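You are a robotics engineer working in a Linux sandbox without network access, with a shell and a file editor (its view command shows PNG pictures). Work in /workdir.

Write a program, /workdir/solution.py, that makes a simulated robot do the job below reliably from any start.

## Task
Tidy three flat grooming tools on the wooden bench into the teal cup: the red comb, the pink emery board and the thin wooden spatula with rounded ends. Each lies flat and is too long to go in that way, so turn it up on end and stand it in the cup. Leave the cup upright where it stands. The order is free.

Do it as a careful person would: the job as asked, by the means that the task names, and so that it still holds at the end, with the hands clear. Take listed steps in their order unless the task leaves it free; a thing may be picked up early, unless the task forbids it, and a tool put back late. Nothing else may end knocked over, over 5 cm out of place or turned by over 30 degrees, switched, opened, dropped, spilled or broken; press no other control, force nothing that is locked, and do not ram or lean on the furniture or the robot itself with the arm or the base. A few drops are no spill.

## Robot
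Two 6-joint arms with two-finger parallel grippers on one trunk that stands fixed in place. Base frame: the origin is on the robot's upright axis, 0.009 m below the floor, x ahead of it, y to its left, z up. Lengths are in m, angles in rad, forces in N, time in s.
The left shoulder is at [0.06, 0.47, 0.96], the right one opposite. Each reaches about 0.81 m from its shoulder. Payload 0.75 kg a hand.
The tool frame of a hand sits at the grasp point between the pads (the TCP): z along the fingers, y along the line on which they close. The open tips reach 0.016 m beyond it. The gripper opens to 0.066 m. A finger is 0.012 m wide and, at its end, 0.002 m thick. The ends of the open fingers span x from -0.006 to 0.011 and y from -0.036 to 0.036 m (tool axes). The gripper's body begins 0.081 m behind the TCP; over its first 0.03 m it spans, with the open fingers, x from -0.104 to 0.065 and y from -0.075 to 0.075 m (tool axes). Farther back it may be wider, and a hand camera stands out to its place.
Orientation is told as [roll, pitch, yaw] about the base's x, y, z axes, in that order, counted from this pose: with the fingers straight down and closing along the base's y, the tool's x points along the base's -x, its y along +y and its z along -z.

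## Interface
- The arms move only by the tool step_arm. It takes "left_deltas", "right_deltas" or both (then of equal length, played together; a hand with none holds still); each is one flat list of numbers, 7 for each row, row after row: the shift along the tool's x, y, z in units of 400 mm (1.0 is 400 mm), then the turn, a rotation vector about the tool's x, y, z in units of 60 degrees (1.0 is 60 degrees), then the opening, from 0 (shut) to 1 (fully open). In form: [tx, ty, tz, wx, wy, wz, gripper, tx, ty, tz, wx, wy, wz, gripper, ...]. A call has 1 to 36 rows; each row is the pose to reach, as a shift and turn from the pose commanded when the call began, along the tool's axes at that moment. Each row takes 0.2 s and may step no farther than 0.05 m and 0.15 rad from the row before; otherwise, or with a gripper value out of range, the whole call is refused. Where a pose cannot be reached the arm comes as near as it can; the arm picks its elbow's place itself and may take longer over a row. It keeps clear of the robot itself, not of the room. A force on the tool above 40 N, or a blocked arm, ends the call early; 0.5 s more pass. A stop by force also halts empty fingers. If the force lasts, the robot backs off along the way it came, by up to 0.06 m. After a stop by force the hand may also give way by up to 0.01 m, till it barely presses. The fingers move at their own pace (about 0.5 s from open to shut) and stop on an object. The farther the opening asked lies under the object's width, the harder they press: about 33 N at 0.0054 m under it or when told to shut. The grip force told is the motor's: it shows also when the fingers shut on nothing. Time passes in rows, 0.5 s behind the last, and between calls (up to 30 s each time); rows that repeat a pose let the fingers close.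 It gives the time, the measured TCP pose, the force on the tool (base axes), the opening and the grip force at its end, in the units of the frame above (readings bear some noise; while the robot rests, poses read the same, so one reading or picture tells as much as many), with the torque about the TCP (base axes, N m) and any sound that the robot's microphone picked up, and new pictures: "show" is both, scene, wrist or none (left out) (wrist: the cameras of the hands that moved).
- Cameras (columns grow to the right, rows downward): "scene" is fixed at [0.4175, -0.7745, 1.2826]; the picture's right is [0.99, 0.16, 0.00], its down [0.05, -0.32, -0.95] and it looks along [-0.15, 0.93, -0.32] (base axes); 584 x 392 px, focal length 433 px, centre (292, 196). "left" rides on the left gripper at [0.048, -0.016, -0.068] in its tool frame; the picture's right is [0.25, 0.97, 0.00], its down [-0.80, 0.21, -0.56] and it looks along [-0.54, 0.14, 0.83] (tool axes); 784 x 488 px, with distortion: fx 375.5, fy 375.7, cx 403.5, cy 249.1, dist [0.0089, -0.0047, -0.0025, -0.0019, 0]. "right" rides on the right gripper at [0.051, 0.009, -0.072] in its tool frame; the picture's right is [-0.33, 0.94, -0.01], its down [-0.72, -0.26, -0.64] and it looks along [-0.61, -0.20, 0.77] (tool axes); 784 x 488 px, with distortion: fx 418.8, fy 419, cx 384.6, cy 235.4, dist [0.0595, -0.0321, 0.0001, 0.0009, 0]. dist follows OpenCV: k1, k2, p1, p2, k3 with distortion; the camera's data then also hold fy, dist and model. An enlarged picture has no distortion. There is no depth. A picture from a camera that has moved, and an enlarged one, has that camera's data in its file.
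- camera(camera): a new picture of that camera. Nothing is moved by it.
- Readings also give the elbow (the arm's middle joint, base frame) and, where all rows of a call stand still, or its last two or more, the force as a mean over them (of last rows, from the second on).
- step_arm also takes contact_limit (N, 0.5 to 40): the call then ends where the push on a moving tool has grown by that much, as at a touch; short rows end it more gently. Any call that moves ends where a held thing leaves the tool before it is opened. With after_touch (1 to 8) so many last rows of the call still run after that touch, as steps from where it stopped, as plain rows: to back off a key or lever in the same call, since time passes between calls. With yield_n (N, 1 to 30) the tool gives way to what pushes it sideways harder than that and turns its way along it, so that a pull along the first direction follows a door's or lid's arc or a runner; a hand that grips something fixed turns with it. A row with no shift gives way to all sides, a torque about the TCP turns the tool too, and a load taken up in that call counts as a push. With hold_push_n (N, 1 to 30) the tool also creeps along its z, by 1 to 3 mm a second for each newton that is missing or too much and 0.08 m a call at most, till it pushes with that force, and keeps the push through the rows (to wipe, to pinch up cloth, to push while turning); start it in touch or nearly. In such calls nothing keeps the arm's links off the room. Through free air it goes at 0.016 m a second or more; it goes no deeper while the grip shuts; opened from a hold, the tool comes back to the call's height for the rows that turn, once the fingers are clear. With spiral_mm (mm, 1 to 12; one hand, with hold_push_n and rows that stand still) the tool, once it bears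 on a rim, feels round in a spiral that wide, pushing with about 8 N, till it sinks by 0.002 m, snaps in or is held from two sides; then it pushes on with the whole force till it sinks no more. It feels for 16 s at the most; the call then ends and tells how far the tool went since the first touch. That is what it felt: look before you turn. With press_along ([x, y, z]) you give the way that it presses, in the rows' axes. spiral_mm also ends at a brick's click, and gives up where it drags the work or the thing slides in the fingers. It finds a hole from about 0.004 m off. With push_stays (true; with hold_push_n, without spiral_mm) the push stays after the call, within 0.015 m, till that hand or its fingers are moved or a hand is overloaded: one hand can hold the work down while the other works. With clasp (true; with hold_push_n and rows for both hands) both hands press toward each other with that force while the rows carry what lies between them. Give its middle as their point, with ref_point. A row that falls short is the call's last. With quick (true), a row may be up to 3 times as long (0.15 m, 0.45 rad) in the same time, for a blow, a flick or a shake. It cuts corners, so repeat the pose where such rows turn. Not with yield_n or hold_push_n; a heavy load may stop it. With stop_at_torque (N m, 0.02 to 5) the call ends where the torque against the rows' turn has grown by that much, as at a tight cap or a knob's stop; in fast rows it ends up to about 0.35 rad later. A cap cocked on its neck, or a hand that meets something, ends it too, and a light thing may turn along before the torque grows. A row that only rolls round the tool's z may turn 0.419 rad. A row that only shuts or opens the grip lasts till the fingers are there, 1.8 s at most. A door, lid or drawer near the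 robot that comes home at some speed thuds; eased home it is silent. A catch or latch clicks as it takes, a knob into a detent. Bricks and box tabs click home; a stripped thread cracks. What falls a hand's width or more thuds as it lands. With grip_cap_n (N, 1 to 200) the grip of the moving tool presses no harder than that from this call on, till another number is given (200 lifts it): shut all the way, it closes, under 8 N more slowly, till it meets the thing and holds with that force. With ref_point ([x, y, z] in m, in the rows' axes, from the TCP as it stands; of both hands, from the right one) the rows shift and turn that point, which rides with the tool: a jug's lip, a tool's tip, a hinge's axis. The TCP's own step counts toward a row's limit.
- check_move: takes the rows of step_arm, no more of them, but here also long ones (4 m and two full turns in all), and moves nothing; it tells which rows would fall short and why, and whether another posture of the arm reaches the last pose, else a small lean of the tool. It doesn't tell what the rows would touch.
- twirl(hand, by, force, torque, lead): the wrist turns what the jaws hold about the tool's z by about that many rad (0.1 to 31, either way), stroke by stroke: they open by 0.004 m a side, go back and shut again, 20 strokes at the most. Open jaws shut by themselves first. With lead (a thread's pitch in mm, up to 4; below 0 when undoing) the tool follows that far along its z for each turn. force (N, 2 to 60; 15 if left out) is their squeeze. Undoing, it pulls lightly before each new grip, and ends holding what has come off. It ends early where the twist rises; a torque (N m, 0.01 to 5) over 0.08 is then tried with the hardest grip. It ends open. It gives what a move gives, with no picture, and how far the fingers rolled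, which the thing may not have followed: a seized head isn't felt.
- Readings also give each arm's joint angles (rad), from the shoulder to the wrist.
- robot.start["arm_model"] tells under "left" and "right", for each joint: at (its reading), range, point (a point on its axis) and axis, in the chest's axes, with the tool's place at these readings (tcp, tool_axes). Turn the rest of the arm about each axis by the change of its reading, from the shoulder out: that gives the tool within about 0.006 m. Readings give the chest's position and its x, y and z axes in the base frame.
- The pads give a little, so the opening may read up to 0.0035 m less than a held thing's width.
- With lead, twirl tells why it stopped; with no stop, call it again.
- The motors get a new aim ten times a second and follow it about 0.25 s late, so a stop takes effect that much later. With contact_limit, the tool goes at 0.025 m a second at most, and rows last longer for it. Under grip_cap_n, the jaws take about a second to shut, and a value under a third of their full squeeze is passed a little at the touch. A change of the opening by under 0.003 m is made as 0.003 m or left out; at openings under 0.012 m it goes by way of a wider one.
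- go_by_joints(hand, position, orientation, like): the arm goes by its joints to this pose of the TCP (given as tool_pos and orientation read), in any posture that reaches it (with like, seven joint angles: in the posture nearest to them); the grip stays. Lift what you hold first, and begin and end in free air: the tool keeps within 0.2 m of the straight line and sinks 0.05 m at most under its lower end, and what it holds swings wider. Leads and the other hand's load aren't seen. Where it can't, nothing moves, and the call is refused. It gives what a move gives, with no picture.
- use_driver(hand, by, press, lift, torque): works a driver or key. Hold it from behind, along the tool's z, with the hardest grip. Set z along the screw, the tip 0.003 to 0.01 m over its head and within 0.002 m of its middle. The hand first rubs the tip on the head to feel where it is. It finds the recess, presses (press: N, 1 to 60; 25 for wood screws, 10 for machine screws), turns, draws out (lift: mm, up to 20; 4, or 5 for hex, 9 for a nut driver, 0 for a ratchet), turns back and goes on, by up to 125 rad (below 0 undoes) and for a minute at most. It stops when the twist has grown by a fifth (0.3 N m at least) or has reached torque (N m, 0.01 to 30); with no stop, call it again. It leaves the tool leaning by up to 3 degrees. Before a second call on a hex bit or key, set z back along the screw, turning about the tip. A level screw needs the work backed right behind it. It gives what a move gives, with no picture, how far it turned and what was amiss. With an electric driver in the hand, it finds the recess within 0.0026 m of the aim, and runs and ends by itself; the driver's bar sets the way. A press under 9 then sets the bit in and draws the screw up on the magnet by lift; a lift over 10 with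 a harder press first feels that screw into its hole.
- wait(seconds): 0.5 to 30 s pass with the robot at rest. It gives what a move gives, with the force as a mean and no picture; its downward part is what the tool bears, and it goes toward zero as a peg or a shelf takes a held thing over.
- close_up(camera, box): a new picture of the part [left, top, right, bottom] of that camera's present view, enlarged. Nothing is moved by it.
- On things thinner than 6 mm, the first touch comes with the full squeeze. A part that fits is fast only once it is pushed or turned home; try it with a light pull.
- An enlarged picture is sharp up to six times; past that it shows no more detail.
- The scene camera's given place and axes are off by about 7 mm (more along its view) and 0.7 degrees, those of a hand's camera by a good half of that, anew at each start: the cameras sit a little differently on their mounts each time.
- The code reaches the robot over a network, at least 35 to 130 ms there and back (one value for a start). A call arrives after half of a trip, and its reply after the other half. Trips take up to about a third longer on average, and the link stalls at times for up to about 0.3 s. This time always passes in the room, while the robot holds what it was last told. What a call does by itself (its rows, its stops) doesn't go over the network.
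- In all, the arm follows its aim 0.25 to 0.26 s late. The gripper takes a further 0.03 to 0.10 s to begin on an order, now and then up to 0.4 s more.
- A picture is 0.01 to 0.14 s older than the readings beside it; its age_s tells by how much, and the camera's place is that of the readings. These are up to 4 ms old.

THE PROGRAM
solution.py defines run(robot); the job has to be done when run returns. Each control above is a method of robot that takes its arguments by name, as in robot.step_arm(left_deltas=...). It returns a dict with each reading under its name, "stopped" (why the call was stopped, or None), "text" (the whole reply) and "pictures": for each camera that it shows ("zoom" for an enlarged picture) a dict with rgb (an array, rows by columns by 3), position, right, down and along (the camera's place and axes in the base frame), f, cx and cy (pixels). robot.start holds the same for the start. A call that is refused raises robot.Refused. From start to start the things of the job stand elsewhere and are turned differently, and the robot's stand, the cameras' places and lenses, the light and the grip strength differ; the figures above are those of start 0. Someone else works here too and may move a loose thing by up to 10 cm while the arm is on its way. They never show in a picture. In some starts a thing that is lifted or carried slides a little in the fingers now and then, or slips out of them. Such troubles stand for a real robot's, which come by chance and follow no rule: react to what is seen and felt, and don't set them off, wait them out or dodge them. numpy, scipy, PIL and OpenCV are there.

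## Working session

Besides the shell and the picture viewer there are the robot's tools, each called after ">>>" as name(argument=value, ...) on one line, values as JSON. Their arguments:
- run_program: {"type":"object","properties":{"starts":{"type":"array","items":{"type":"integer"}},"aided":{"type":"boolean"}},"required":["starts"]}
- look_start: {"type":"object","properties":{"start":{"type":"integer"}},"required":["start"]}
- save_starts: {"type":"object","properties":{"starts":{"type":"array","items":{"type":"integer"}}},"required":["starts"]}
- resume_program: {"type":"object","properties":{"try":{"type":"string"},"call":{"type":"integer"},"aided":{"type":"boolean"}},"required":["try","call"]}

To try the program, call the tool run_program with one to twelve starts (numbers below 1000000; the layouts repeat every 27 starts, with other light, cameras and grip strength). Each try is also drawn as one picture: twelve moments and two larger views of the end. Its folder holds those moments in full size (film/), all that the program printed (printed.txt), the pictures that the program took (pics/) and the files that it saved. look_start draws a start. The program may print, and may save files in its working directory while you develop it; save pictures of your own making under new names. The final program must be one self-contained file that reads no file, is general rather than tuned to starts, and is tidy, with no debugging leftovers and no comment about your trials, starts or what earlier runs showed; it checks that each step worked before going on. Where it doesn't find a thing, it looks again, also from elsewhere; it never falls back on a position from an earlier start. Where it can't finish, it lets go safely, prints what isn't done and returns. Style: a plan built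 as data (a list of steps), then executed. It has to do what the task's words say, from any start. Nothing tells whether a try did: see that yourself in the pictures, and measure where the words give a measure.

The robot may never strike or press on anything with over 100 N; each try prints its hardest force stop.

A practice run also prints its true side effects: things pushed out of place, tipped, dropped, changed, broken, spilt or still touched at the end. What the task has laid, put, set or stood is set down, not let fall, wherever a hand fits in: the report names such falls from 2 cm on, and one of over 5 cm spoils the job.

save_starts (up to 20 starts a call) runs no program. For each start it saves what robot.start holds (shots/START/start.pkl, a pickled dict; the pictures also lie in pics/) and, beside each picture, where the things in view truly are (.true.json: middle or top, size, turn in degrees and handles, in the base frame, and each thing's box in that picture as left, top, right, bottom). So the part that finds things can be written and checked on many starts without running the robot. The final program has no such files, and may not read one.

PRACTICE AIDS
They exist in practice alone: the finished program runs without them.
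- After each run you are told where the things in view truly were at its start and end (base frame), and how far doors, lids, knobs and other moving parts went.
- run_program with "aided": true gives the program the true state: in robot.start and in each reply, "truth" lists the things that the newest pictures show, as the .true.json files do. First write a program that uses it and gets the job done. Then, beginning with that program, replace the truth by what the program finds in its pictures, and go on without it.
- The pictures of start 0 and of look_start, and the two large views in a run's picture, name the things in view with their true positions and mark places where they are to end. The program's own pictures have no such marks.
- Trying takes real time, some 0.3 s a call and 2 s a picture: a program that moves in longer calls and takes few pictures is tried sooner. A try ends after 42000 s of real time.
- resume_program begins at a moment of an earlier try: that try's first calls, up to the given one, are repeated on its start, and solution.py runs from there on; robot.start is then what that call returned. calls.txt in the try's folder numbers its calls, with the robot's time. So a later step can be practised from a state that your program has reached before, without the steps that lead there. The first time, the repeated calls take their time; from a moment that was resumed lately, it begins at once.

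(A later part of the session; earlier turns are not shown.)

```bash
cd /workdir && cat src/g_job.py
```

```text
# ---------------------------------------------------------------- the job

class Job:
    """The steps. Each checks its own outcome and raises a Setback if it did not work."""

    def __init__(self, robot):
        self.world = World(robot)
        self.grasp = self.stand = self.spot = None
        self.failed_grasps, self.failed_stands, self.shifts = [], [], Counter()
        self.way_down = []
        for side in SIDES:
            self.world.look(side, robot.start["pictures"][side])

    @property
    def arm(self):
        return self.world.arms[self.grasp.side]

    def holding(self, tool):
        return self.world.place(tool) in SIDES and self.arm.gap > 0.002

    def hand_on_tool(self, tool):
        return self.world.pose(tool).inverse() @ self.world.hand(self.arm.side)

    def standing_hand(self, tool, height):
        return self.stand.tool(tool, self.world.pose(CUP).place, height) @ self.hand_on_tool(tool)

    def tip(self, tool):
        """Where the held tool's tip is, from the middle of the cup's foot."""
        return self.world.pose(tool).apply(tip_of(tool) * self.world.scale(tool)) - self.world.pose(CUP).place

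    def swing(self, side, hand):
        """Take a hand through the free air to a pose."""
        world, arm = self.world, self.world.arms[side]
        if max(world.hand(side).gap_to(hand)) > 0.03:
            arm.anchor()
            arm.follow(route(world, side, hand, world.hand(side).inverse().apply(blades(world, side)[::9])))

    def descend(self, hand, step, exactly=False):
        """Move the working hand along a line among the things, and note the way back."""
        self.way_down.append(self.arm.pose)
        (self.arm.settle if exactly else self.arm.glide)(self.world.reading(self.arm.side, hand), step)

    def rise(self, tool):
        """Go up until the hand and its load clear what stands in the cup."""
        world, side = self.world, self.arm.side
        load = self.hand_on_tool(tool).inverse().apply(tip_of(tool)) if self.holding(tool) else FINGER_CORNER
        self.way_down = []
        self.arm.glide(world.reading(side, raised(world, side, world.hand(side), load)), 0.02)

    def require(self, *shapes, failure=Setback):
        for shape in shapes:
            if self.world.place(shape) is None:
                raise failure(f"the {shape.name} is not to be seen")

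    def check_grip(self, tool):
        if abs(self.arm.gap + 0.001 - tool.width) > 0.004:
            raise Setback("it is not between the fingers")

    def inspect(self, tool, sides):
        """See how the tool sits in the fingers now, for it may slide."""
        self.check_grip(tool)
        for slide in (spread([3, 0.2, 1], [1, 3, 0.3]), spread([10, 1, 3], [8, 20, 2])):
            self.world.belief.loosen(tool, slide)
            if any([tool in self.world.look(side) for side in sides]):
                return
            sides = list(SIDES)
        raise Setback("it is not to be seen in the fingers")

    def watch(self, side, other_hands, wanted):
        """Look at the cup with a free hand, from one side after another until a wanted thing shows."""
        for hand in watch_poses(self.world, side, other_hands)[:7:3]:
            self.swing(side, hand)
            if wanted in self.world.look(side):
                return True
        return False

    def clear_hands(self, _):
        for side, arm in self.world.arms.items():
            arm.opening = FULL_GAP
            self.swing(side, rest_pose(side))
        for side in SIDES:
            self.world.look(side)

    def locate(self, tool):
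        """Look from one place after another until the tool and the cup are known."""
        for side, hand in lookouts(self.world):
            if self.world.place(CUP) and self.world.place(tool):
                break
            if self.world.place(tool) != side:
                if not self.holding(tool):
                    self.swing(opposite(side), rest_pose(opposite(side)))
                if arms_apart(self.world, side, hand, [self.world.hand(opposite(side))]) > 0.06:
                    self.swing(side, hand)
                    self.world.look(side)
        self.require(CUP, tool, failure=Impasse)

    def choose(self, tool):
        """Choose a grasp by an end. A tool that is hemmed in gets extra steps, to lay it elsewhere first."""
        world = self.world
        take, cost = best_take(world, tool, self.failed_grasps)
        if cost > HEMMED_IN and self.shifts[tool] < 4:
            for shift, shift_cost in rank_grasps(world, tool, SHIFT_GRASPS, self.failed_grasps)[:12:3]:
                spot = choose_spot(world, tool, shift) if shift_cost < cost - 0.5 else None
                if spot:
                    self.grasp, self.spot = shift, spot
                    self.shifts[tool] += 1
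                    return SHIFT
        if take is None:
            world.lose(tool)
            raise Impasse("neither hand can take it from where it lies")
        self.grasp, self.spot = take, None
        return ()

    def approach(self, tool):
        """Bring the open fingers down astride the tool, looking again on the way."""
        world, grasp = self.world, self.grasp
        planned = grasp_path(world, tool, grasp, world.pose(tool))
        self.failed_grasps.append(planned[0])
        self.swing(opposite(grasp.side), rest_pose(opposite(grasp.side)))
        self.swing(grasp.side, planned[-1])
        self.arm.opening = tool.width + FINGER_ROOM
        for station in (2, 1, 0):
            if tool not in world.look(grasp.side) and station == 0:
                world.lose(tool)
            self.require(tool, CUP)
            path = grasp_path(world, tool, grasp, world.pose(tool))
            distance, angle = planned[0].gap_to(path[0])
            if distance > 0.03 or angle > 0.3 or cup_clearance(world, tool, path) < 0.004:
                raise Setback("things have moved")
            if station:
                self.descend(path[station], 0.012 * station, exactly=True)
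        self.descend(path[0].shifted(0.008 * UP), 0.003)

    def pinch(self, tool):
        """Touch the bench, make sure that the tool lies between the fingers, and shut them."""
        world, side = self.world, self.arm.side
        touched = self.arm.feel_down(0.014)
        if tool not in world.look(side):
            raise Setback("it is not to be seen between the fingers")
        lying = world.pose(tool)
        along, across, above = (self.grasp.facing(lying).inverse() @ world.hand(side)).apply(FINGER_CORNER)
        if abs(along + tool.length / 2 - self.grasp.inset) > 0.01 or abs(across) > 0.008 or above > 0.006:
            raise Setback("the fingers came down beside the place")
        if touched:
            world.note_touch(side)
        self.arm.grip(0.0)
        self.check_grip(tool)
        self.failed_grasps.pop()
        self.spot = self.spot or lying
        lean = angle_about(world.hand(side).axes[:, 1], world.hand(side).axes[:, 2], -UP)
        world.assume(tool, Whereabouts(side, Pose(FINGER_CORNER, leaning(0, lean).T), along),
                     spread([2, 1, 1.5], [4, 2, 1.5]))

    def lift(self, tool):
        self.arm.glide(self.arm.pose.shifted(0.03 * UP), 0.008)
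        self.inspect(tool, [self.arm.side])
        self.rise(tool)
        self.check_grip(tool)

    def carry(self, tool):
        """Turn the tool up on end above the cup, bring the other hand to watch, and think again on what it sees."""
        world, side, self.stand = self.world, self.arm.side, None
        for _ in range(4):
            self.check_grip(tool)
            self.require(CUP)
            present = self.stand
            self.stand = choose_stand(world, tool, side, self.hand_on_tool(tool), present, self.failed_stands)
            hands = [self.standing_hand(tool, height) for height in STAND_HEIGHTS]
            distance, angle = world.hand(side).gap_to(hands[0])
            if present and distance < 0.03 and angle < 0.25:
                return
            self.swing(opposite(side), rest_pose(opposite(side)))
            self.swing(side, hands[0])
            world.belief.loosen(tool, spread([4, 0.5, 1], [2, 5, 1]))
            if not self.watch(opposite(side), hands, CUP):
                self.failed_stands.append(self.stand)
                world.lose(CUP)
        raise Setback("things do not keep still")

    def lower(self, tool):
        """Steer the tip into the cup and feel for the floor."""
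        side, watcher = self.arm.side, opposite(self.arm.side)
        self.failed_stands.append(self.stand)
        for height in (TRAVEL_HEIGHT, 0.115, 0.085, 0.024):
            self.inspect(tool, [side, watcher] if height > CUP.height else [watcher])
            self.require(CUP)
            lined_up = self.standing_hand(tool, self.tip(tool)[2])
            if self.world.hand(side).gap_to(lined_up)[0] > (0.04 if height == TRAVEL_HEIGHT else 0.02):
                raise Setback("things have moved")
            self.descend(lined_up, 0.015, exactly=True)
            self.descend(self.standing_hand(tool, height), 0.008)
        self.arm.feel_down(0.03)
        self.inspect(tool, [watcher])
        self.require(CUP)
        tip = self.tip(tool)
        if np.hypot(*tip[:2]) > CUP.corner or tip[2] > CUP_FLOOR + 0.022:
            raise Setback("its tip did not reach the cup's floor")
        self.failed_stands = []

    def release(self, tool):
        """Open a little, and back away the way the fingers point."""
        standing = self.world.bench().inverse() @ self.world.pose(tool) @ Pose([tool.length / 2, 0, 0])
        self.world.assume(tool, Whereabouts(IN_CUP, standing, tool.length / 2), spread(3, [8, 3, 3]))
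        self.arm.grip(self.arm.gap + 0.013)
        self.arm.glide(self.arm.pose.shifted(-0.035 * self.arm.pose.axes[:, 2] + 0.015 * UP), 0.01)
        self.rise(tool)
        self.arm.opening = FULL_GAP

    def confirm(self, tool):
        """See the tool stand in the upright cup."""
        world, side = self.world, self.arm.side
        seen = tool in world.look(opposite(side))
        self.require(CUP)
        if not self.watch(side, [world.hand(opposite(side))], CUP if seen else tool) and not seen:
            world.lose(tool)
        if world.place(tool) != IN_CUP:
            raise Setback("it is not to be seen in the cup")

    def lay_down(self, tool):
        """Lay the held tool flat on the chosen spot, or where it lay."""
        world, side = self.world, self.arm.side
        path = grasp_path(world, tool, self.grasp, self.spot)
        self.swing(opposite(side), rest_pose(opposite(side)))
        self.swing(side, path[-1])
        self.descend(path[1], 0.015, exactly=True)
        self.descend(path[0].shifted(0.008 * UP), 0.003)
        self.arm.feel_down(0.016)
        world.assume(tool, Whereabouts(ON_BENCH, world.bench().inverse() @ self.spot), LYING_DOUBT)
        self.arm.grip(tool.width + FINGER_ROOM)
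        self.arm.glide(self.arm.pose.shifted(0.025 * UP))
        if tool not in world.look(side):
            world.lose(tool)
        self.rise(tool)

    def back_out(self, tool):
        """Bring the working hand into free air by the way it came."""
        if self.grasp is None:
            return
        if not self.holding(tool):
            if self.world.place(tool) in SIDES:
                self.world.lose(tool)
            if self.arm.opening == 0:
                self.arm.grip(tool.width + FINGER_ROOM / 2)
        for pose in reversed(self.way_down):
            if pose.place[2] > self.arm.pose.place[2] + 0.005:
                self.arm.glide(pose, 0.012)
        self.rise(tool)
        if not self.holding(tool):
            self.arm.opening = FULL_GAP


@dataclass(frozen=True)
class Step:
    action: str
    tool: Shape = None


FETCH = ("locate", "choose", "approach", "pinch", "lift")
SHIFT = ("approach", "pinch", "lift", "lay_down", "locate", "choose")
STAND = ("carry", "lower", "release", "confirm")
TRIES, ROUNDS = 6, 2


def steps(actions, tool):
    return [Step(action, tool) for action in actions]


def make_plan(tools):
    return [Step("clear_hands"), *(step for tool in tools for step in steps(FETCH + STAND, tool)), Step("clear_hands")]


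def remedy(job, tool, setbacks):
    """The actions that follow so many setbacks with one tool."""
    if setbacks >= TRIES + 3:
        return ()
    if tool is None:
        return ("clear_hands",)
    afresh = FETCH + STAND if setbacks < TRIES else ()
    if not job.holding(tool):
        return ("back_out", *afresh)
    if afresh and setbacks % 3 and job.grasp.inset == END_INSET:
        return ("back_out", "locate", *STAND)
    return ("back_out", "lay_down", *afresh)


def execute(job, plan):
    """Work through the steps. After a setback, that tool's steps are planned anew."""
    queue, setbacks = list(plan), Counter()
    while queue:
        step = queue.pop(0)
        if job.world.place(step.tool) == IN_CUP and step.action not in ("back_out", "confirm"):
            continue
        try:
            actions = getattr(job, step.action)(step.tool) or ()
        except Setback as setback:
            print(f"Setback in {step.action}{f' ({step.tool.name})' if step.tool else ''}: {setback}")
            setbacks[step.tool] = max(setbacks[step.tool] + 1, TRIES * isinstance(setback, Impasse))
            queue = list(itertools.dropwhile(lambda later: later.tool is step.tool, queue))
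            actions = remedy(job, step.tool, setbacks[step.tool])
        queue[:0] = steps(actions, step.tool)


def run(robot):
    job, missing = Job(robot), TOOLS
    for _ in range(ROUNDS):
        execute(job, make_plan(missing))
        missing = [tool for tool in TOOLS if job.world.place(tool) != IN_CUP]
        if not missing:
            print("All three tools stand in the cup.")
            return
    print(f"Not done: {', '.join(tool.name for tool in missing)} not stood in the cup.")
```

```bash
cd /workdir && cat src/f_plan.py
```

```text
# ---------------------------------------------------------------- choosing poses

END_INSET = 0.023
FINGER_ROOM = 0.024
TRAVEL_HEIGHT = 0.185
HEMMED_IN = 2.0
STAND_TILT = 7 * DEGREE
STAND_HEIGHTS = (TRAVEL_HEIGHT, 0.12, 0.06, CUP_FLOOR)


@dataclass(frozen=True)
class Grasp:
    """A pinch by the edges, inset from one end; the fingers lean toward the other end (way 1 or -1), the tip."""
    side: str
    way: int = 1
    lean: float = 27 * DEGREE
    inset: float = END_INSET

    def facing(self, lying):
        """A lying tool's pose with its x toward the tip."""
        return lying @ Pose(axes=np.diag([self.way, self.way, 1.0]))

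    def hand_on(self, tool):
        axes = leaning(0, self.lean)
        return Pose([self.inset - tool.length / 2, 0, 0] - axes @ FINGER_CORNER, axes)


SHIFT_GRASPS = [Grasp(side, way, lean * DEGREE, inset) for side, way, lean, inset in
                itertools.product(SIDES, (1, -1), (5, 18, 33), (END_INSET, 0.05, 0.075, 0.1, 0.125))]


@dataclass(frozen=True)
class Stand:
    """How a tool goes into the cup.

    The hand points toward azimuth. The tool ends leaning away from the hand (way 1) or toward
    it (-1), so far aside. To spare the arm, its tip may lead by the angle stretch on the way.
    """
    azimuth: float
    way: int
    stretch: float
    aside: float = 0.0

    @property
    def sector(self):
        return self.azimuth + (self.way < 0) * np.pi

    def tool(self, tool, cup, height):
        """The tool's pose with its tip so high above the bench."""
        tilt = self.way * STAND_TILT - self.stretch * max(height - 0.03, 0) / (TRAVEL_HEIGHT - 0.03)
        out = rim_radius(tool) - 0.003 - (CUP.height - CUP_FLOOR) * np.tan(STAND_TILT)
        hanging = Pose([self.way * out, self.aside, height], turn([0, np.pi / 2 + tilt, 0]) @ turn([np.pi, 0, 0]))
        return Pose(cup, turn(self.azimuth * UP)) @ hanging @ Pose(-tip_of(tool))


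def shortfall(distance, wanted):
    return np.maximum(1 - distance / wanted, 0) ** 2


def nearest(points, others):
    return cKDTree(others).query(points)[0].min() if len(others) else np.inf


def cheapest(costs):
    """The option of least cost and that cost; None if there is no finite one."""
    best = min(costs, key=costs.get, default=None)
    return (best, costs[best]) if best is not None and np.isfinite(costs[best]) else (None, np.inf)


def nearer_side(pose):
    return "left" if pose.place[1] > 0 else "right"


def blades(world, place, but=None):
    return np.vstack([np.zeros((0, 3))] + [world.pose(tool).apply(blade(tool))
                                           for tool in TOOLS if world.place(tool) == place and tool is not but])


def wall_clearance(world, points):
    offsets = points - world.pose(CUP).place
    return np.maximum(np.hypot(offsets[:, 0], offsets[:, 1]) - CUP.corner, offsets[:, 2] - CUP.height).min()


def path_strain(world, side, hands):
    """The worst strain along a short path of hand poses; infinite if the wrist has to flip."""
    strain, postures = world.arms[side].kinematics.strain, []
    for hand in hands:
        postures.append(world.posture(side, hand))
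        if np.isinf(strain(postures[-1])):
            return np.inf
    return np.inf if abs(np.diff(postures, axis=0)).max(initial=0) > 1.2 else max(map(strain, postures))


def reachable_stands(world, tool, side, hand_on_tool):
    """The ways in which this hand can stand the tool in the cup, with their strain."""
    cup, costs = world.pose(CUP).place, {}
    radial = round(bearing(cup - world.arms[side].kinematics.shoulder) / DEGREE, -1)
    for offset, way in itertools.product(range(-90, 91, 10), (1, -1)):
        options = {}
        for stretch in (0, 15, 30):
            stand = Stand((radial + offset) * DEGREE, way, stretch * DEGREE)
            hands = [stand.tool(tool, cup, height) @ hand_on_tool for height in STAND_HEIGHTS]
            if cheapest(options)[1] > stretch / 100:
                options[stand] = path_strain(world, side, hands) + stretch / 100
        stand, cost = cheapest(options)
        points = hands[-1].apply(np.vstack(hand_parts(tool.width + FINGER_ROOM / 2)))
        clearance, heights = wall_clearance(world, points), points[:, 2] - cup[2]
        if stand and clearance > 0.004 and heights.min() > 0.024:
            clutter = world.clutter(points[heights < heights.min() + 0.02], 0.03)
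            costs[stand] = cost + 3 * shortfall(clearance, 0.018) + (1 + 12 * clutter) * shortfall(heights.min(), 0.1)
    return costs


class Insertions:
    """All the stands open to one tool, with the space that it and the fingers take in each."""

    def __init__(self, world, tool, side, hand_on_tool):
        costs = {replace(stand, aside=aside): cost + 30 * abs(aside)
                 for stand, cost in reachable_stands(world, tool, side, hand_on_tool).items()
                 for aside in (0.0, -0.006, 0.006)}
        self.stands, self.costs = list(costs), np.array(list(costs.values()))
        cup, points = world.pose(CUP).place, blade(tool)
        fingers = hand_on_tool.apply(np.vstack(hand_parts(tool.width + FINGER_ROOM / 2)[:2]))
        poses = [[stand.tool(tool, cup, height) for height in np.linspace(CUP_FLOOR, 0.16, 12)] for stand in costs]
        self.resting = [way[0].apply(points) for way in poses]
        self.fingers = [way[0].apply(fingers) for way in poses]
        end = points[points[:, 0] == points[:, 0].max()]
        self.swept = [np.vstack([way[0].apply(points[::3]), *(pose.apply(end) for pose in way)]) for way in poses]

    def jostle(self, standing):
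        """For each stand, how badly it gets in the way of points of tools that stand in the cup."""
        tree = cKDTree(standing)
        return sum(weight * shortfall(tree.query(points, distance_upper_bound=wanted)[0].min(axis=1), wanted)
                   for points, weight, wanted in ((self.swept, 3, 0.012), (self.fingers, 6, 0.022)))


def choose_stand(world, tool, side, hand_on_tool, present, failures):
    """The stand that keeps best clear of the tools in the cup and leaves most room for those to come.

    The present choice is favoured; stands like a failed one cost more.
    """
    turns = [Insertions(world, tool, side, hand_on_tool)]
    if not turns[0].stands:
        raise Setback("the hand cannot stand it in the cup")
    turns[0].costs += [sum(abs(wrapped(stand.sector - failed.sector)) < 0.4 for failed in failures)
                       - 0.8 * (stand == present) for stand in turns[0].stands]
    for other in TOOLS:
        if other is not tool and world.place(other) == ON_BENCH:
            grasp, cost = best_take(world, other)
            grasp = grasp if cost < HEMMED_IN else Grasp(nearer_side(world.pose(other)))
            later = Insertions(world, other, grasp.side, grasp.hand_on(other))
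            turns += [later] if later.stands else []
    picks, total = np.ix_(*(range(len(options.stands)) for options in turns)), 0
    for index, options in enumerate(turns):
        total = total + (options.costs + options.jostle(blades(world, IN_CUP)))[picks[index]]
        for earlier, pick in zip(turns[:index], picks):
            total = total + np.array([options.jostle(points) for points in earlier.resting])[pick, picks[index]]
    return turns[0].stands[np.unravel_index(total.argmin(), total.shape)[0]]


def raised(world, side, hand, load=FINGER_CORNER):
    """The hand with it and a point of its load at travel height, tipped outward as far as the arm needs."""
    axis, costs = np.cross(heading(bearing(hand.place - world.arms[side].kinematics.shoulder)), UP), {}
    for angle in np.arange(0, 70, 10) * DEGREE:
        if cheapest(costs)[1] > angle:
            tipped = Pose(hand.place, turn(angle * axis) @ hand.axes)
            lowest = tipped.apply([FINGER_CORNER, load])[:, 2].min() - world.bench().place[2]
            option = tipped.shifted(max(TRAVEL_HEIGHT - lowest, 0) * UP)
            costs[option] = path_strain(world, side, [option]) + angle
    return min(costs, key=costs.get)


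def grasp_path(world, tool, grasp, lying):
    """Hand poses from the pinch up to travel height."""
    pinch = grasp.facing(lying) @ grasp.hand_on(tool)
    low = pinch.shifted(0.025 * UP)
    high = raised(world, grasp.side, low, grasp.hand_on(tool).inverse().apply(tip_of(tool)))
    return [pinch, *(low.toward(high, share) for share in (0.0, 0.25, 0.55, 1.0))]


def cup_clearance(world, tool, path):
    """How near the open hand comes to the cup and what stands in it."""
    points = np.vstack(hand_parts(tool.width + FINGER_ROOM))
    points = np.vstack([hand.apply(points) for hand in path[:-1]])
    return min(wall_clearance(world, points), nearest(points, blades(world, IN_CUP)))


def grasp_cost(world, tool, grasp, lying):
    """What speaks against a grasp: strain, an odd lean, the cup nearby, anything but bare bench under the hand."""
    if np.isinf(path_strain(world, grasp.side, [grasp.facing(lying) @ grasp.hand_on(tool)])):
        return np.inf
    path = grasp_path(world, tool, grasp, lying)
    strain, clearance = path_strain(world, grasp.side, path), cup_clearance(world, tool, path)
    if np.isinf(strain) or clearance < 0.008:
        return np.inf
    clutter = sum(world.clutter(path[0].apply(part), 0.012) for part in hand_parts(tool.width + FINGER_ROOM)[:4])
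    oddness = ((grasp.lean - Grasp.lean) / 0.35) ** 2 + 4 * (grasp.inset - END_INSET)
    return strain + oddness + 0.1 * (grasp.side != nearer_side(lying)) + 3 * shortfall(clearance, 0.04) + 3 * clutter


def end_grasps(world, tool, leans):
    """The grasps by an end from which the tool can well be stood in the cup."""
    grasps = [Grasp(side, lean=lean * DEGREE) for side, lean in itertools.product(SIDES, leans)]
    return [replace(grasp, way=way) for grasp in grasps
            if cheapest(reachable_stands(world, tool, grasp.side, grasp.hand_on(tool)))[1] < 3 for way in (1, -1)]


def rank_grasps(world, tool, grasps, failures):
    """Those of the grasps that are possible, each with its cost, best first; those like a failed one cost more."""
    lying, options = world.pose(tool), []
    for grasp in grasps:
        gaps = [failed.gap_to(grasp.facing(lying) @ grasp.hand_on(tool)) for failed in failures]
        alike = sum(distance < 0.015 and angle < 0.2 for distance, angle in gaps)
        options.append((grasp, grasp_cost(world, tool, grasp, lying) + 0.4 * alike))
    return sorted((option for option in options if np.isfinite(option[1])), key=lambda option: option[1])


def best_take(world, tool, failures=()):
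    """The best grasp by an end and its cost."""
    return [*rank_grasps(world, tool, end_grasps(world, tool, (12, 19, 27, 35)), failures), (None, np.inf)][0]


def choose_spot(world, tool, grasp):
    """A pose on the bare bench to which a grasp can bring a tool, and from which it can be taken by an end."""
    lying, takes, costs = world.pose(tool), end_grasps(world, tool, [27]), {}
    others = np.vstack([blades(world, ON_BENCH, tool), world.pose(CUP).apply(ring(CUP, 0.0))])
    patch = blade(replace(tool, length=tool.length + 0.04, width=tool.width + 0.05, height=0.0))[::3]
    for (x, y), spin in itertools.product(box_points((-0.2, 0.2), (-0.3, 0.3), spacing=0.051), range(-90, 91, 30)):
        spot = Pose(lying.place + [x, y, 0], turn(spin * DEGREE * UP) @ lying.axes)
        effort, points = 4 * np.hypot(x, y) + abs(spin) / 300, spot.apply(patch)
        vacated = (abs(lying.inverse().apply(points)) < [tool.length / 2 + 0.01, tool.width / 2 + 0.01, 1]).all(axis=1)
        if effort < cheapest(costs)[1] and points[:, 0].min() > world.front + 0.02 and \
                (world.bare(points) | vacated).mean() > 0.98 and nearest(points, others) > 0.015:
            costs[spot] = effort + grasp_cost(world, tool, grasp, spot)
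            if np.isfinite(costs[spot]):
                costs[spot] += min((grasp_cost(world, tool, take, spot) for take in takes), default=np.inf)
    return cheapest(costs)[0]


def arm_points(world, side, hand):
    """The hand and its forearm."""
    return np.vstack([hand.apply(np.vstack(hand_parts(FULL_GAP))),
                      world.arms[side].kinematics.forearm(world.posture(side, hand))])


def arms_apart(world, side, hand, other_hands):
    """How near an arm with this hand pose comes to the other arm in any of its poses."""
    others = np.vstack([arm_points(world, opposite(side), other) for other in other_hands])
    return nearest(arm_points(world, side, hand), others)


def route(world, side, hand, load):
    """Joint postures that lead a hand with the points of its load to a pose.

    The even path is bent until it keeps clear of the cup with its contents and of the other
    arm, and strays neither lower nor farther out than its ends.
    """
    arm, other = world.arms[side], opposite(side)
    kinematics, goal = arm.kinematics, arm.solve(world.reading(side, hand))
    count = int(max(abs(goal - arm.joints).max() / 0.09, world.hand(side).gap_to(hand)[0] / 0.025)) + 4
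    even, orders = np.linspace(arm.joints, goal, count), np.arange(1, 4)
    waves = np.sin(np.pi * np.outer(np.linspace(0, 1, count), orders)) / orders
    body = np.vstack([*(part[ConvexHull(part).vertices] for part in hand_parts(arm.gap)), load])
    neighbour = cKDTree(arm_points(world, other, world.hand(other)))

    def places(path):
        return world.base_error(side).apply(kinematics.carried(path + world.belief[side, "joints"], body))

    def bent(bends):
        return even + waves @ bends.reshape(3, 7) * DRIVEN

    ends = places(even[[0, -1]])
    low = np.tile(np.minimum(ends.min(axis=(0, 1)), world.bench().apply([0.1, -0.5, TRAVEL_HEIGHT])), (len(body), 1))
    low[len(body) - len(load):, 0] = ends[:, len(body) - len(load):, 0].min(initial=0.35)
    high = np.maximum(ends.max(axis=(0, 1)), [0.62, 0.5, np.inf])
    crowd = [blades(world, IN_CUP), world.pose(CUP).apply(solid(CUP))] if world.place(CUP) else [np.zeros((1, 3))]
    crowd = cKDTree(np.vstack(crowd))

    def faults(bends):
        path = bent(bends)
        points = places(path)
        excesses = (low - points, points - high, 0.045 - crowd.query(points, distance_upper_bound=0.045)[0],
                    0.07 - neighbour.query(points, distance_upper_bound=0.07)[0],
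                    0.3 * np.maximum(kinematics.lowest + 0.2 - path, path + 0.1 - kinematics.highest)[:, DRIVEN])
        return np.concatenate([3 * bends, *(100 * np.maximum(excess, 0).ravel() for excess in excesses)])

    path = bent(least_squares(faults, np.zeros(21), ftol=1e-3, max_nfev=20).x)
    return list(np.clip(path[1:], kinematics.lowest, kinematics.highest))


def gaze(world, side, spot, offset, lean):
    """A hand pose from which the camera has a spot of the bench in plain view, turned by offset round that spot."""
    yaw = bearing(spot - world.arms[side].kinematics.shoulder) + offset
    return Pose(spot - (0.07 + 0.38 * lean) * heading(yaw) + 0.29 * UP, leaning(yaw, lean))


def gaze_strain(world, side, hand):
    return path_strain(world, side, [hand]) if hand.place[0] > 0.2 else np.inf


def watch_poses(world, side, other_hands):
    """Poses from which a hand's camera sees the cup while the other hand has these poses, best first."""
    azimuth, options = bearing(other_hands[-1].axes[:, 2]), []
    for offset, lean in itertools.product(range(-60, 61, 15), (22, 30, 38)):
        hand = gaze(world, side, world.pose(CUP).place, offset * DEGREE, lean * DEGREE)
        strain = gaze_strain(world, side, hand)
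        clearance = arms_apart(world, side, hand, other_hands) if np.isfinite(strain) else 0
        if clearance > 0.05:
            slant = abs(np.cos(bearing(hand.axes[:, 2]) - azimuth))
            options.append((strain + 6 * shortfall(clearance, 0.12) + 3 * (slant - 0.7) ** 2 + lean / 30, hand))
    return [hand for _, hand in sorted(options, key=lambda option: option[0])]


def rest_pose(side):
    return Pose([0.27, 0.28 * SIDES[side], 1.2], leaning(-0.6 * SIDES[side], 5 * DEGREE))


def lookouts(world):
    """Hand poses that show first where a thing was last lost, then all the work area, each part from two sides."""
    spots = (0.42, 0.0), (0.45, 0.2), (0.30, 0.05), (0.55, 0.08), (0.32, 0.28), (0.52, 0.35)
    sights = [(side, (x, y * sign), offset * sign)
              for offset, (x, y), (side, sign) in itertools.product((0.0, 0.8), spots, SIDES.items())]
    if world.last_loss is not None:
        sights[:0] = [(side, world.last_loss, offset) for offset in (0.0, 0.8) for side in SIDES]
    for side, spot, offset in sights:
        for lean in (0, 10, 20, 30):
            hand = gaze(world, side, world.bench().apply([*spot, 0]), offset, lean * DEGREE)
            if gaze_strain(world, side, hand) < 0.5:
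                yield side, hand
                break
```

```bash
cd /workdir && cat src/c_vision.py src/d_belief.py
```

```text
# ---------------------------------------------------------------- pictures

def ring(shape, height, inset=0.0):
    """Points round a shape's plan at one height, in its own frame."""
    points = []
    for quarter, (x, y) in enumerate([(1, 1), (-1, 1), (-1, -1), (1, -1)]):
        centre = [x * (shape.length / 2 - shape.corner), y * (shape.width / 2 - shape.corner), height]
        points += [centre + (shape.corner - inset) * heading((quarter + part) * np.pi / 2)
                   for part in (np.arange(12) + 0.5) / 12]
    return np.array(points)


def solid(shape):
    return np.vstack([ring(shape, 0.0, CUP.corner - CUP_FOOT if shape is CUP else 0.0), ring(shape, shape.height)])


def outward(pixels):
    """Outward normals of closed convex outlines."""
    tangents = np.roll(pixels, -1, axis=-2) - np.roll(pixels, 1, axis=-2)
    normals = unit(tangents[..., ::-1] * [1, -1])
    return normals * np.sign((normals * (pixels - pixels.mean(axis=-2, keepdims=True))).sum(-1, keepdims=True))


def varied(points, changes):
    """Points under each of several changes: a shift, a turn vector and a relative growth."""
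    changes = np.atleast_2d(changes)
    axes = Rotation.from_rotvec(changes[:, 3:6]).as_matrix() * (1 + changes[:, 6, None, None])
    return points @ axes.transpose(0, 2, 1) + changes[:, None, :3]


def grown(mask, size):
    return cv2.dilate(np.uint8(mask), np.ones((size, size), np.uint8)) > 0


@dataclass
class Fit:
    """Outlines fitted to a picture: the change of pose found, and where the picture bears it out."""
    change: np.ndarray
    covariance: np.ndarray
    surprise: float
    points: np.ndarray
    visible: np.ndarray
    agreeing: np.ndarray

    @property
    def count(self):
        return self.visible.sum()

    @property
    def support(self):
        return self.agreeing.sum() / max(self.count, 1)

    def end_supports(self, shape):
        """The support at each end of a tool that is in view."""
        ends = [self.visible & (way * self.points[:, 0] > shape.length / 2 - 0.004) for way in (-1, 1)]
        return [self.agreeing[end].mean() for end in ends if end.sum() > 4]


class View:
    """An undistorted hand camera picture. Poses given to its methods are in the camera's frame."""

    def __init__(self, picture, side, gap, hand, bench):
        self.side, self.gap, self.tints = side, gap, {}
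        self.focal = np.array([picture["f"], picture.get("fy", picture["f"])])
        self.centre = np.array([picture["cx"], picture["cy"]]) - 0.5
        matrix = np.vstack([np.column_stack([np.diag(self.focal), self.centre]), UP])
        rgb = np.asarray(picture["rgb"], np.float32)
        planes = cv2.undistort(np.dstack([rgb, np.ones_like(rgb[..., 0])]), matrix,
                               np.array(picture.get("dist", np.zeros(5)), float))
        self.outside = cv2.erode(planes[..., 3], np.ones((5, 5), np.uint8), borderValue=0) < 0.99
        self.hidden = self.outside.copy()
        for finger in (-1, 1):
            self.hidden |= grown(self.region(hand.apply(finger_points(gap, finger))), 7)

        logs = np.log(cv2.GaussianBlur(planes[..., :3], (0, 0), 1.0) + 8)
        wood = self.region(bench.apply(box_points((0.30, 0.56), (-0.45, 0.45), (0, 0)))) & ~self.hidden
        colours = logs[wood if wood.sum() > 2000 else ~self.hidden][::5]
        colours = colours[colours[:, 1] > np.percentile(colours[:, 1], 80) - 0.4]
        self.colour = logs - np.median(colours, axis=0)

    def project(self, points):
        return np.clip(points[..., :2] / np.maximum(points[..., 2:], 1e-4) * self.focal + self.centre, -2e4, 2e4)

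    def region(self, points):
        """The pixels that a convex body covers."""
        mask, points = np.zeros(self.outside.shape, np.uint8), points[points[:, 2] > 0.008]
        if len(points):
            cv2.fillConvexPoly(mask, cv2.convexHull(np.int32(self.project(points).round())), 1)
        return mask > 0

    def tint(self, shape):
        """How much each pixel looks like the shape rather than the bench; NaN where the fingers are."""
        if shape not in self.tints:
            tint = np.clip(self.colour @ np.float32(shape.tint), -1.5, 1.0 if shape is COMB else 3.0)
            if shape in (EMERY_BOARD, SPATULA):
                tint[grown(self.colour[..., 0] - self.colour[..., 1:].max(axis=2) > 0.33, 5)] = np.nan
            self.tints[shape] = np.where(self.hidden, np.nan, tint)
        return self.tints[shape]

    @staticmethod
    def sample(image, pixels):
        return cv2.remap(image, np.float32(pixels), None, cv2.INTER_LINEAR, borderValue=np.nan)

    def read(self, image, points):
        """An image's values where points appear; 0 outside it."""
        pixels = np.int32(self.project(points).round())
        inside = np.clip(pixels, 0, np.subtract(image.shape[::-1], 1))
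        return np.where((pixels == inside).all(axis=1), image[inside[:, 1], inside[:, 0]], 0)

    def silhouette(self, corners, pose, count):
        """Points of a convex body's own frame, evenly round its outline as seen from here."""
        rays = unit(pose.apply(corners))
        facing = unit(rays.mean(axis=0))
        flat = rays / np.maximum(rays @ facing, 1e-3)[:, None] @ np.linalg.svd([facing])[2][1:].T
        hull = cv2.convexHull(np.float32(1000 * flat), returnPoints=False)[:, 0]
        loop = corners[np.append(hull, hull[0])]
        loop = np.linspace(loop[:-1], loop[1:], 8, axis=1).reshape(-1, 3)
        run = np.append(0, np.cumsum(np.linalg.norm(np.diff(unit(pose.apply(loop)), axis=0), axis=1)))
        stations = np.linspace(0, run[-1], count, endpoint=False)
        return np.column_stack([np.interp(stations, run, column) for column in loop.T])

    def score(self, shape, pose, changes, margin, tint):
        """For each change of pose, the mean contrast between the shape's inside and its surroundings."""
        edge = self.silhouette(solid(shape), pose, 36)
        reach = (shape.length - shape.width) / 2
        core = np.clip(edge, [-reach, 0, shape.height / 2], [reach, 0, shape.height / 2])
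        inner = edge + (core - edge) * (0.3 if shape is CUP else 0.7)
        scores = []
        for part in np.array_split(changes, len(changes) // 5000 + 1):
            pixels = self.project(pose.apply(varied(edge, part)))
            contrast = (self.sample(tint, self.project(pose.apply(varied(inner, part))))
                        - np.maximum(self.sample(tint, pixels + margin * outward(pixels)), -0.5))
            scores.append(np.nan_to_num(np.clip(contrast, -0.3, 0.8) - 0.25).mean(axis=1))
        return np.concatenate(scores)

    def bare(self):
        """The pixels that show the bench itself."""
        cast = cv2.blur(self.colour[..., ::2] - self.colour[..., 1:2], (3, 3))
        return (abs(cast).max(axis=2) < 0.075) & (abs(self.colour[..., 1] + 0.2) < 0.5) & ~self.hidden

    def likeliest(self, shape, frame, changes):
        """The few distinct poses, among changes of a frame, that look most like the shape."""
        scores, poses = self.score(shape, frame, changes, 6, self.tint(shape)), []
        while len(poses) < 2 and scores.max() > 0.03:
            best = changes[scores.argmax()]
            poses.append(Pose.from_vector(best))
            scores[np.linalg.norm(changes[:, :3] - best[:3], axis=1) < 0.03] = 0
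        return poses

    def edges(self, image, pixels, normals, reach):
        """Offset and height of the strongest outward drop along each normal; NaN where it is covered."""
        steps = np.arange(-reach - 3, reach + 4)
        profiles = self.sample(image, pixels[:, None] + steps[:, None] * normals[:, None])
        profiles = (np.roll(profiles, 1, axis=0) + profiles + np.roll(profiles, -1, axis=0)) / 3
        drops = (profiles[:, :-4] + profiles[:, 1:-3] - profiles[:, 3:-1] - profiles[:, 4:]) / 2
        covered = np.isnan(drops[:, reach + 1])
        drops = np.nan_to_num(drops)
        best = (drops[:, 1:-1] * (1 - 0.4 * (steps[3:-3] / reach) ** 2)).argmax(axis=1) + 1
        before, peak, after = (drops[np.arange(len(best)), best + shift] for shift in (-1, 0, 1))
        nudge = np.clip((after - before) / np.maximum(2 * (2 * peak - before - after), 1e-6), -1, 1)
        return best - reach - 1 + nudge, np.where(covered, np.nan, peak)

    def rough_fit(self, shape, pose, prior, tint):
        """The best of random changes, drawn ever closer round the best so far."""
        random, root = np.random.default_rng(0), np.linalg.cholesky(prior)
        edge = ring(shape, shape.height)[::6]
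        trial = self.project(pose.apply(varied(edge, random.normal(size=(50, 7)) @ root.T)))
        scatter = np.mean(np.linalg.norm(trial - self.project(pose.apply(edge)), axis=-1))
        best = np.zeros((1, 7))
        for width in (1.3, 0.5, 0.25, 0.12):
            draws = np.vstack([best, random.choice(best, 900) + width * random.normal(size=(900, 7))])
            scores = self.score(shape, pose, draws @ root.T, np.clip(0.6 * width * scatter, 4, 16), tint)
            best = draws[np.argsort(0.002 * (draws ** 2).sum(axis=1) - scores)[:15]]
        return root @ best[0]

    def fine_fit(self, outlines, pose, prior, change, reaches):
        """Pull outlines onto the picture's edges.

        outlines(pose) lists closed loops as (points, image, which points count). An eighth
        unknown lets blur swell all of them alike.
        """
        change = np.append(change, 0.0)
        stiffness = np.eye(8) / 0.7 ** 2
        stiffness[:7, :7] = np.linalg.inv(prior)
        for reach in reaches:
            parts = []
            for points, image, counted in outlines(pose @ Pose.from_vector(change)):
                pixels = self.project(pose.apply(varied(points, change[:7] + 1e-5 * np.eye(8, 7, -1))))
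                normals = outward(pixels[0])
                slopes = np.vstack([((pixels[1:] - pixels[0]) * normals).sum(axis=2) / 1e-5, np.ones(len(points))])
                found = self.edges(image, pixels[0] + change[7] * normals, normals, reach)
                parts.append([column[counted] for column in (points, slopes.T, *found)])
            points, slopes, offsets, heights = (np.concatenate(column) for column in zip(*parts))
            step = np.zeros(8)
            for _ in range(4):
                weights = (heights > 0.2) / (1 + ((offsets - slopes @ step) / (0.35 * reach)) ** 2) / 3.0 ** 2
                covariance = np.linalg.inv(stiffness + slopes.T @ (weights[:, None] * slopes))
                step = covariance @ (slopes.T @ (weights * offsets) - stiffness @ change)
            change = change + step
        tolerance = np.clip(0.0007 * self.focal[0] / pose.apply(points)[:, 2], 2.0, 3.5)
        return Fit(change[:7], covariance[:7, :7], float(np.sqrt(change @ stiffness @ change)), points,
                   np.isfinite(heights), (heights > 0.2) & (abs(offsets - slopes @ step) < tolerance))

    def fit(self, shape, pose, prior, shown):
        """Fit a thing near a pose. shown(points) tells which points of its own frame count."""
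        tint = self.tint(shape)
        shade = np.where(self.hidden, np.nan, -2 * self.colour[..., 1])

        def outlines(now):
            edge, mouth = self.silhouette(solid(shape), now, 160), ring(CUP, CUP.height, CUP_WALL)
            return [(edge, tint, shown(edge))] + [(mouth, shade, shown(mouth))] * (shape is CUP)

        close = np.linalg.norm(pose.apply(solid(shape)), axis=1).min() < 0.13
        reaches = (26, 18, 12, 8, 6, 5) if close else (10, 7, 5, 4, 4)
        return self.fine_fit(outlines, pose, prior, self.rough_fit(shape, pose, prior, tint), reaches)

    def fit_fingers(self, hand, prior):
        """Fit the outlines of the camera's own two fingers."""
        shade = np.where(self.outside, np.nan, np.clip(-2 * self.colour.max(axis=2), 0.3, 3.0))

        def outlines(now):
            loops = [self.silhouette(finger_points(self.gap, finger, (0, 0.045)), now, 130) for finger in (-1, 1)]
            return [(loop, shade, loop[:, 2] > -0.02) for loop in loops]

        return self.fine_fit(outlines, hand, prior, np.zeros(7), (60, 45, 30, 15, 8, 5, 4))


# ---------------------------------------------------------------- what is known

class Belief:
    """A Gaussian over named blocks of numbers."""

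    def __init__(self):
        self.blocks, self.mean, self.covariance = {}, np.zeros(0), np.zeros((0, 0))

    def __getitem__(self, name):
        return self.mean[self.blocks[name]]

    def copy(self):
        twin = Belief()
        twin.blocks, twin.mean, twin.covariance = dict(self.blocks), self.mean.copy(), self.covariance.copy()
        return twin

    def reset(self, name, spread, keep=0.0):
        """Forget a block, or all but the share keep of it, in favour of zero with this spread."""
        if name not in self.blocks:
            self.blocks[name] = len(self.mean) + np.arange(len(spread))
            self.mean, self.covariance = np.pad(self.mean, (0, len(spread))), np.pad(self.covariance, (0, len(spread)))
        block = self.blocks[name]
        self.mean[block] *= keep
        self.covariance[block] *= keep
        self.covariance[:, block] *= keep
        self.loosen(name, np.sqrt(1 - keep ** 2) * np.asarray(spread))

    def loosen(self, name, spread):
        block = self.blocks[name]
        self.covariance[block, block] += np.square(spread)

    def slopes(self, function):
        """How function(), which reads this belief, changes with each of its numbers."""
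        value, columns = function(), []
        for index in range(len(self.mean)):
            self.mean[index] += 1e-5
            columns.append((function() - value) / 1e-5)
            self.mean[index] -= 1e-5
        return np.column_stack(columns)

    def absorb(self, slopes, change, covariance):
        """Take in that the quantities with these slopes proved to be off by change, with this covariance."""
        prior = slopes @ self.covariance @ slopes.T
        gain = np.linalg.solve(prior, slopes @ self.covariance).T
        self.mean += gain @ change
        self.covariance -= gain @ (prior - covariance) @ gain.T
        self.covariance = (self.covariance + self.covariance.T) / 2


def spread(millimetres, degrees):
    """Standard deviations of a pose's shift and turn."""
    return np.concatenate([np.broadcast_to(millimetres, 3) / 1000, np.broadcast_to(degrees, 3) * DEGREE])
```

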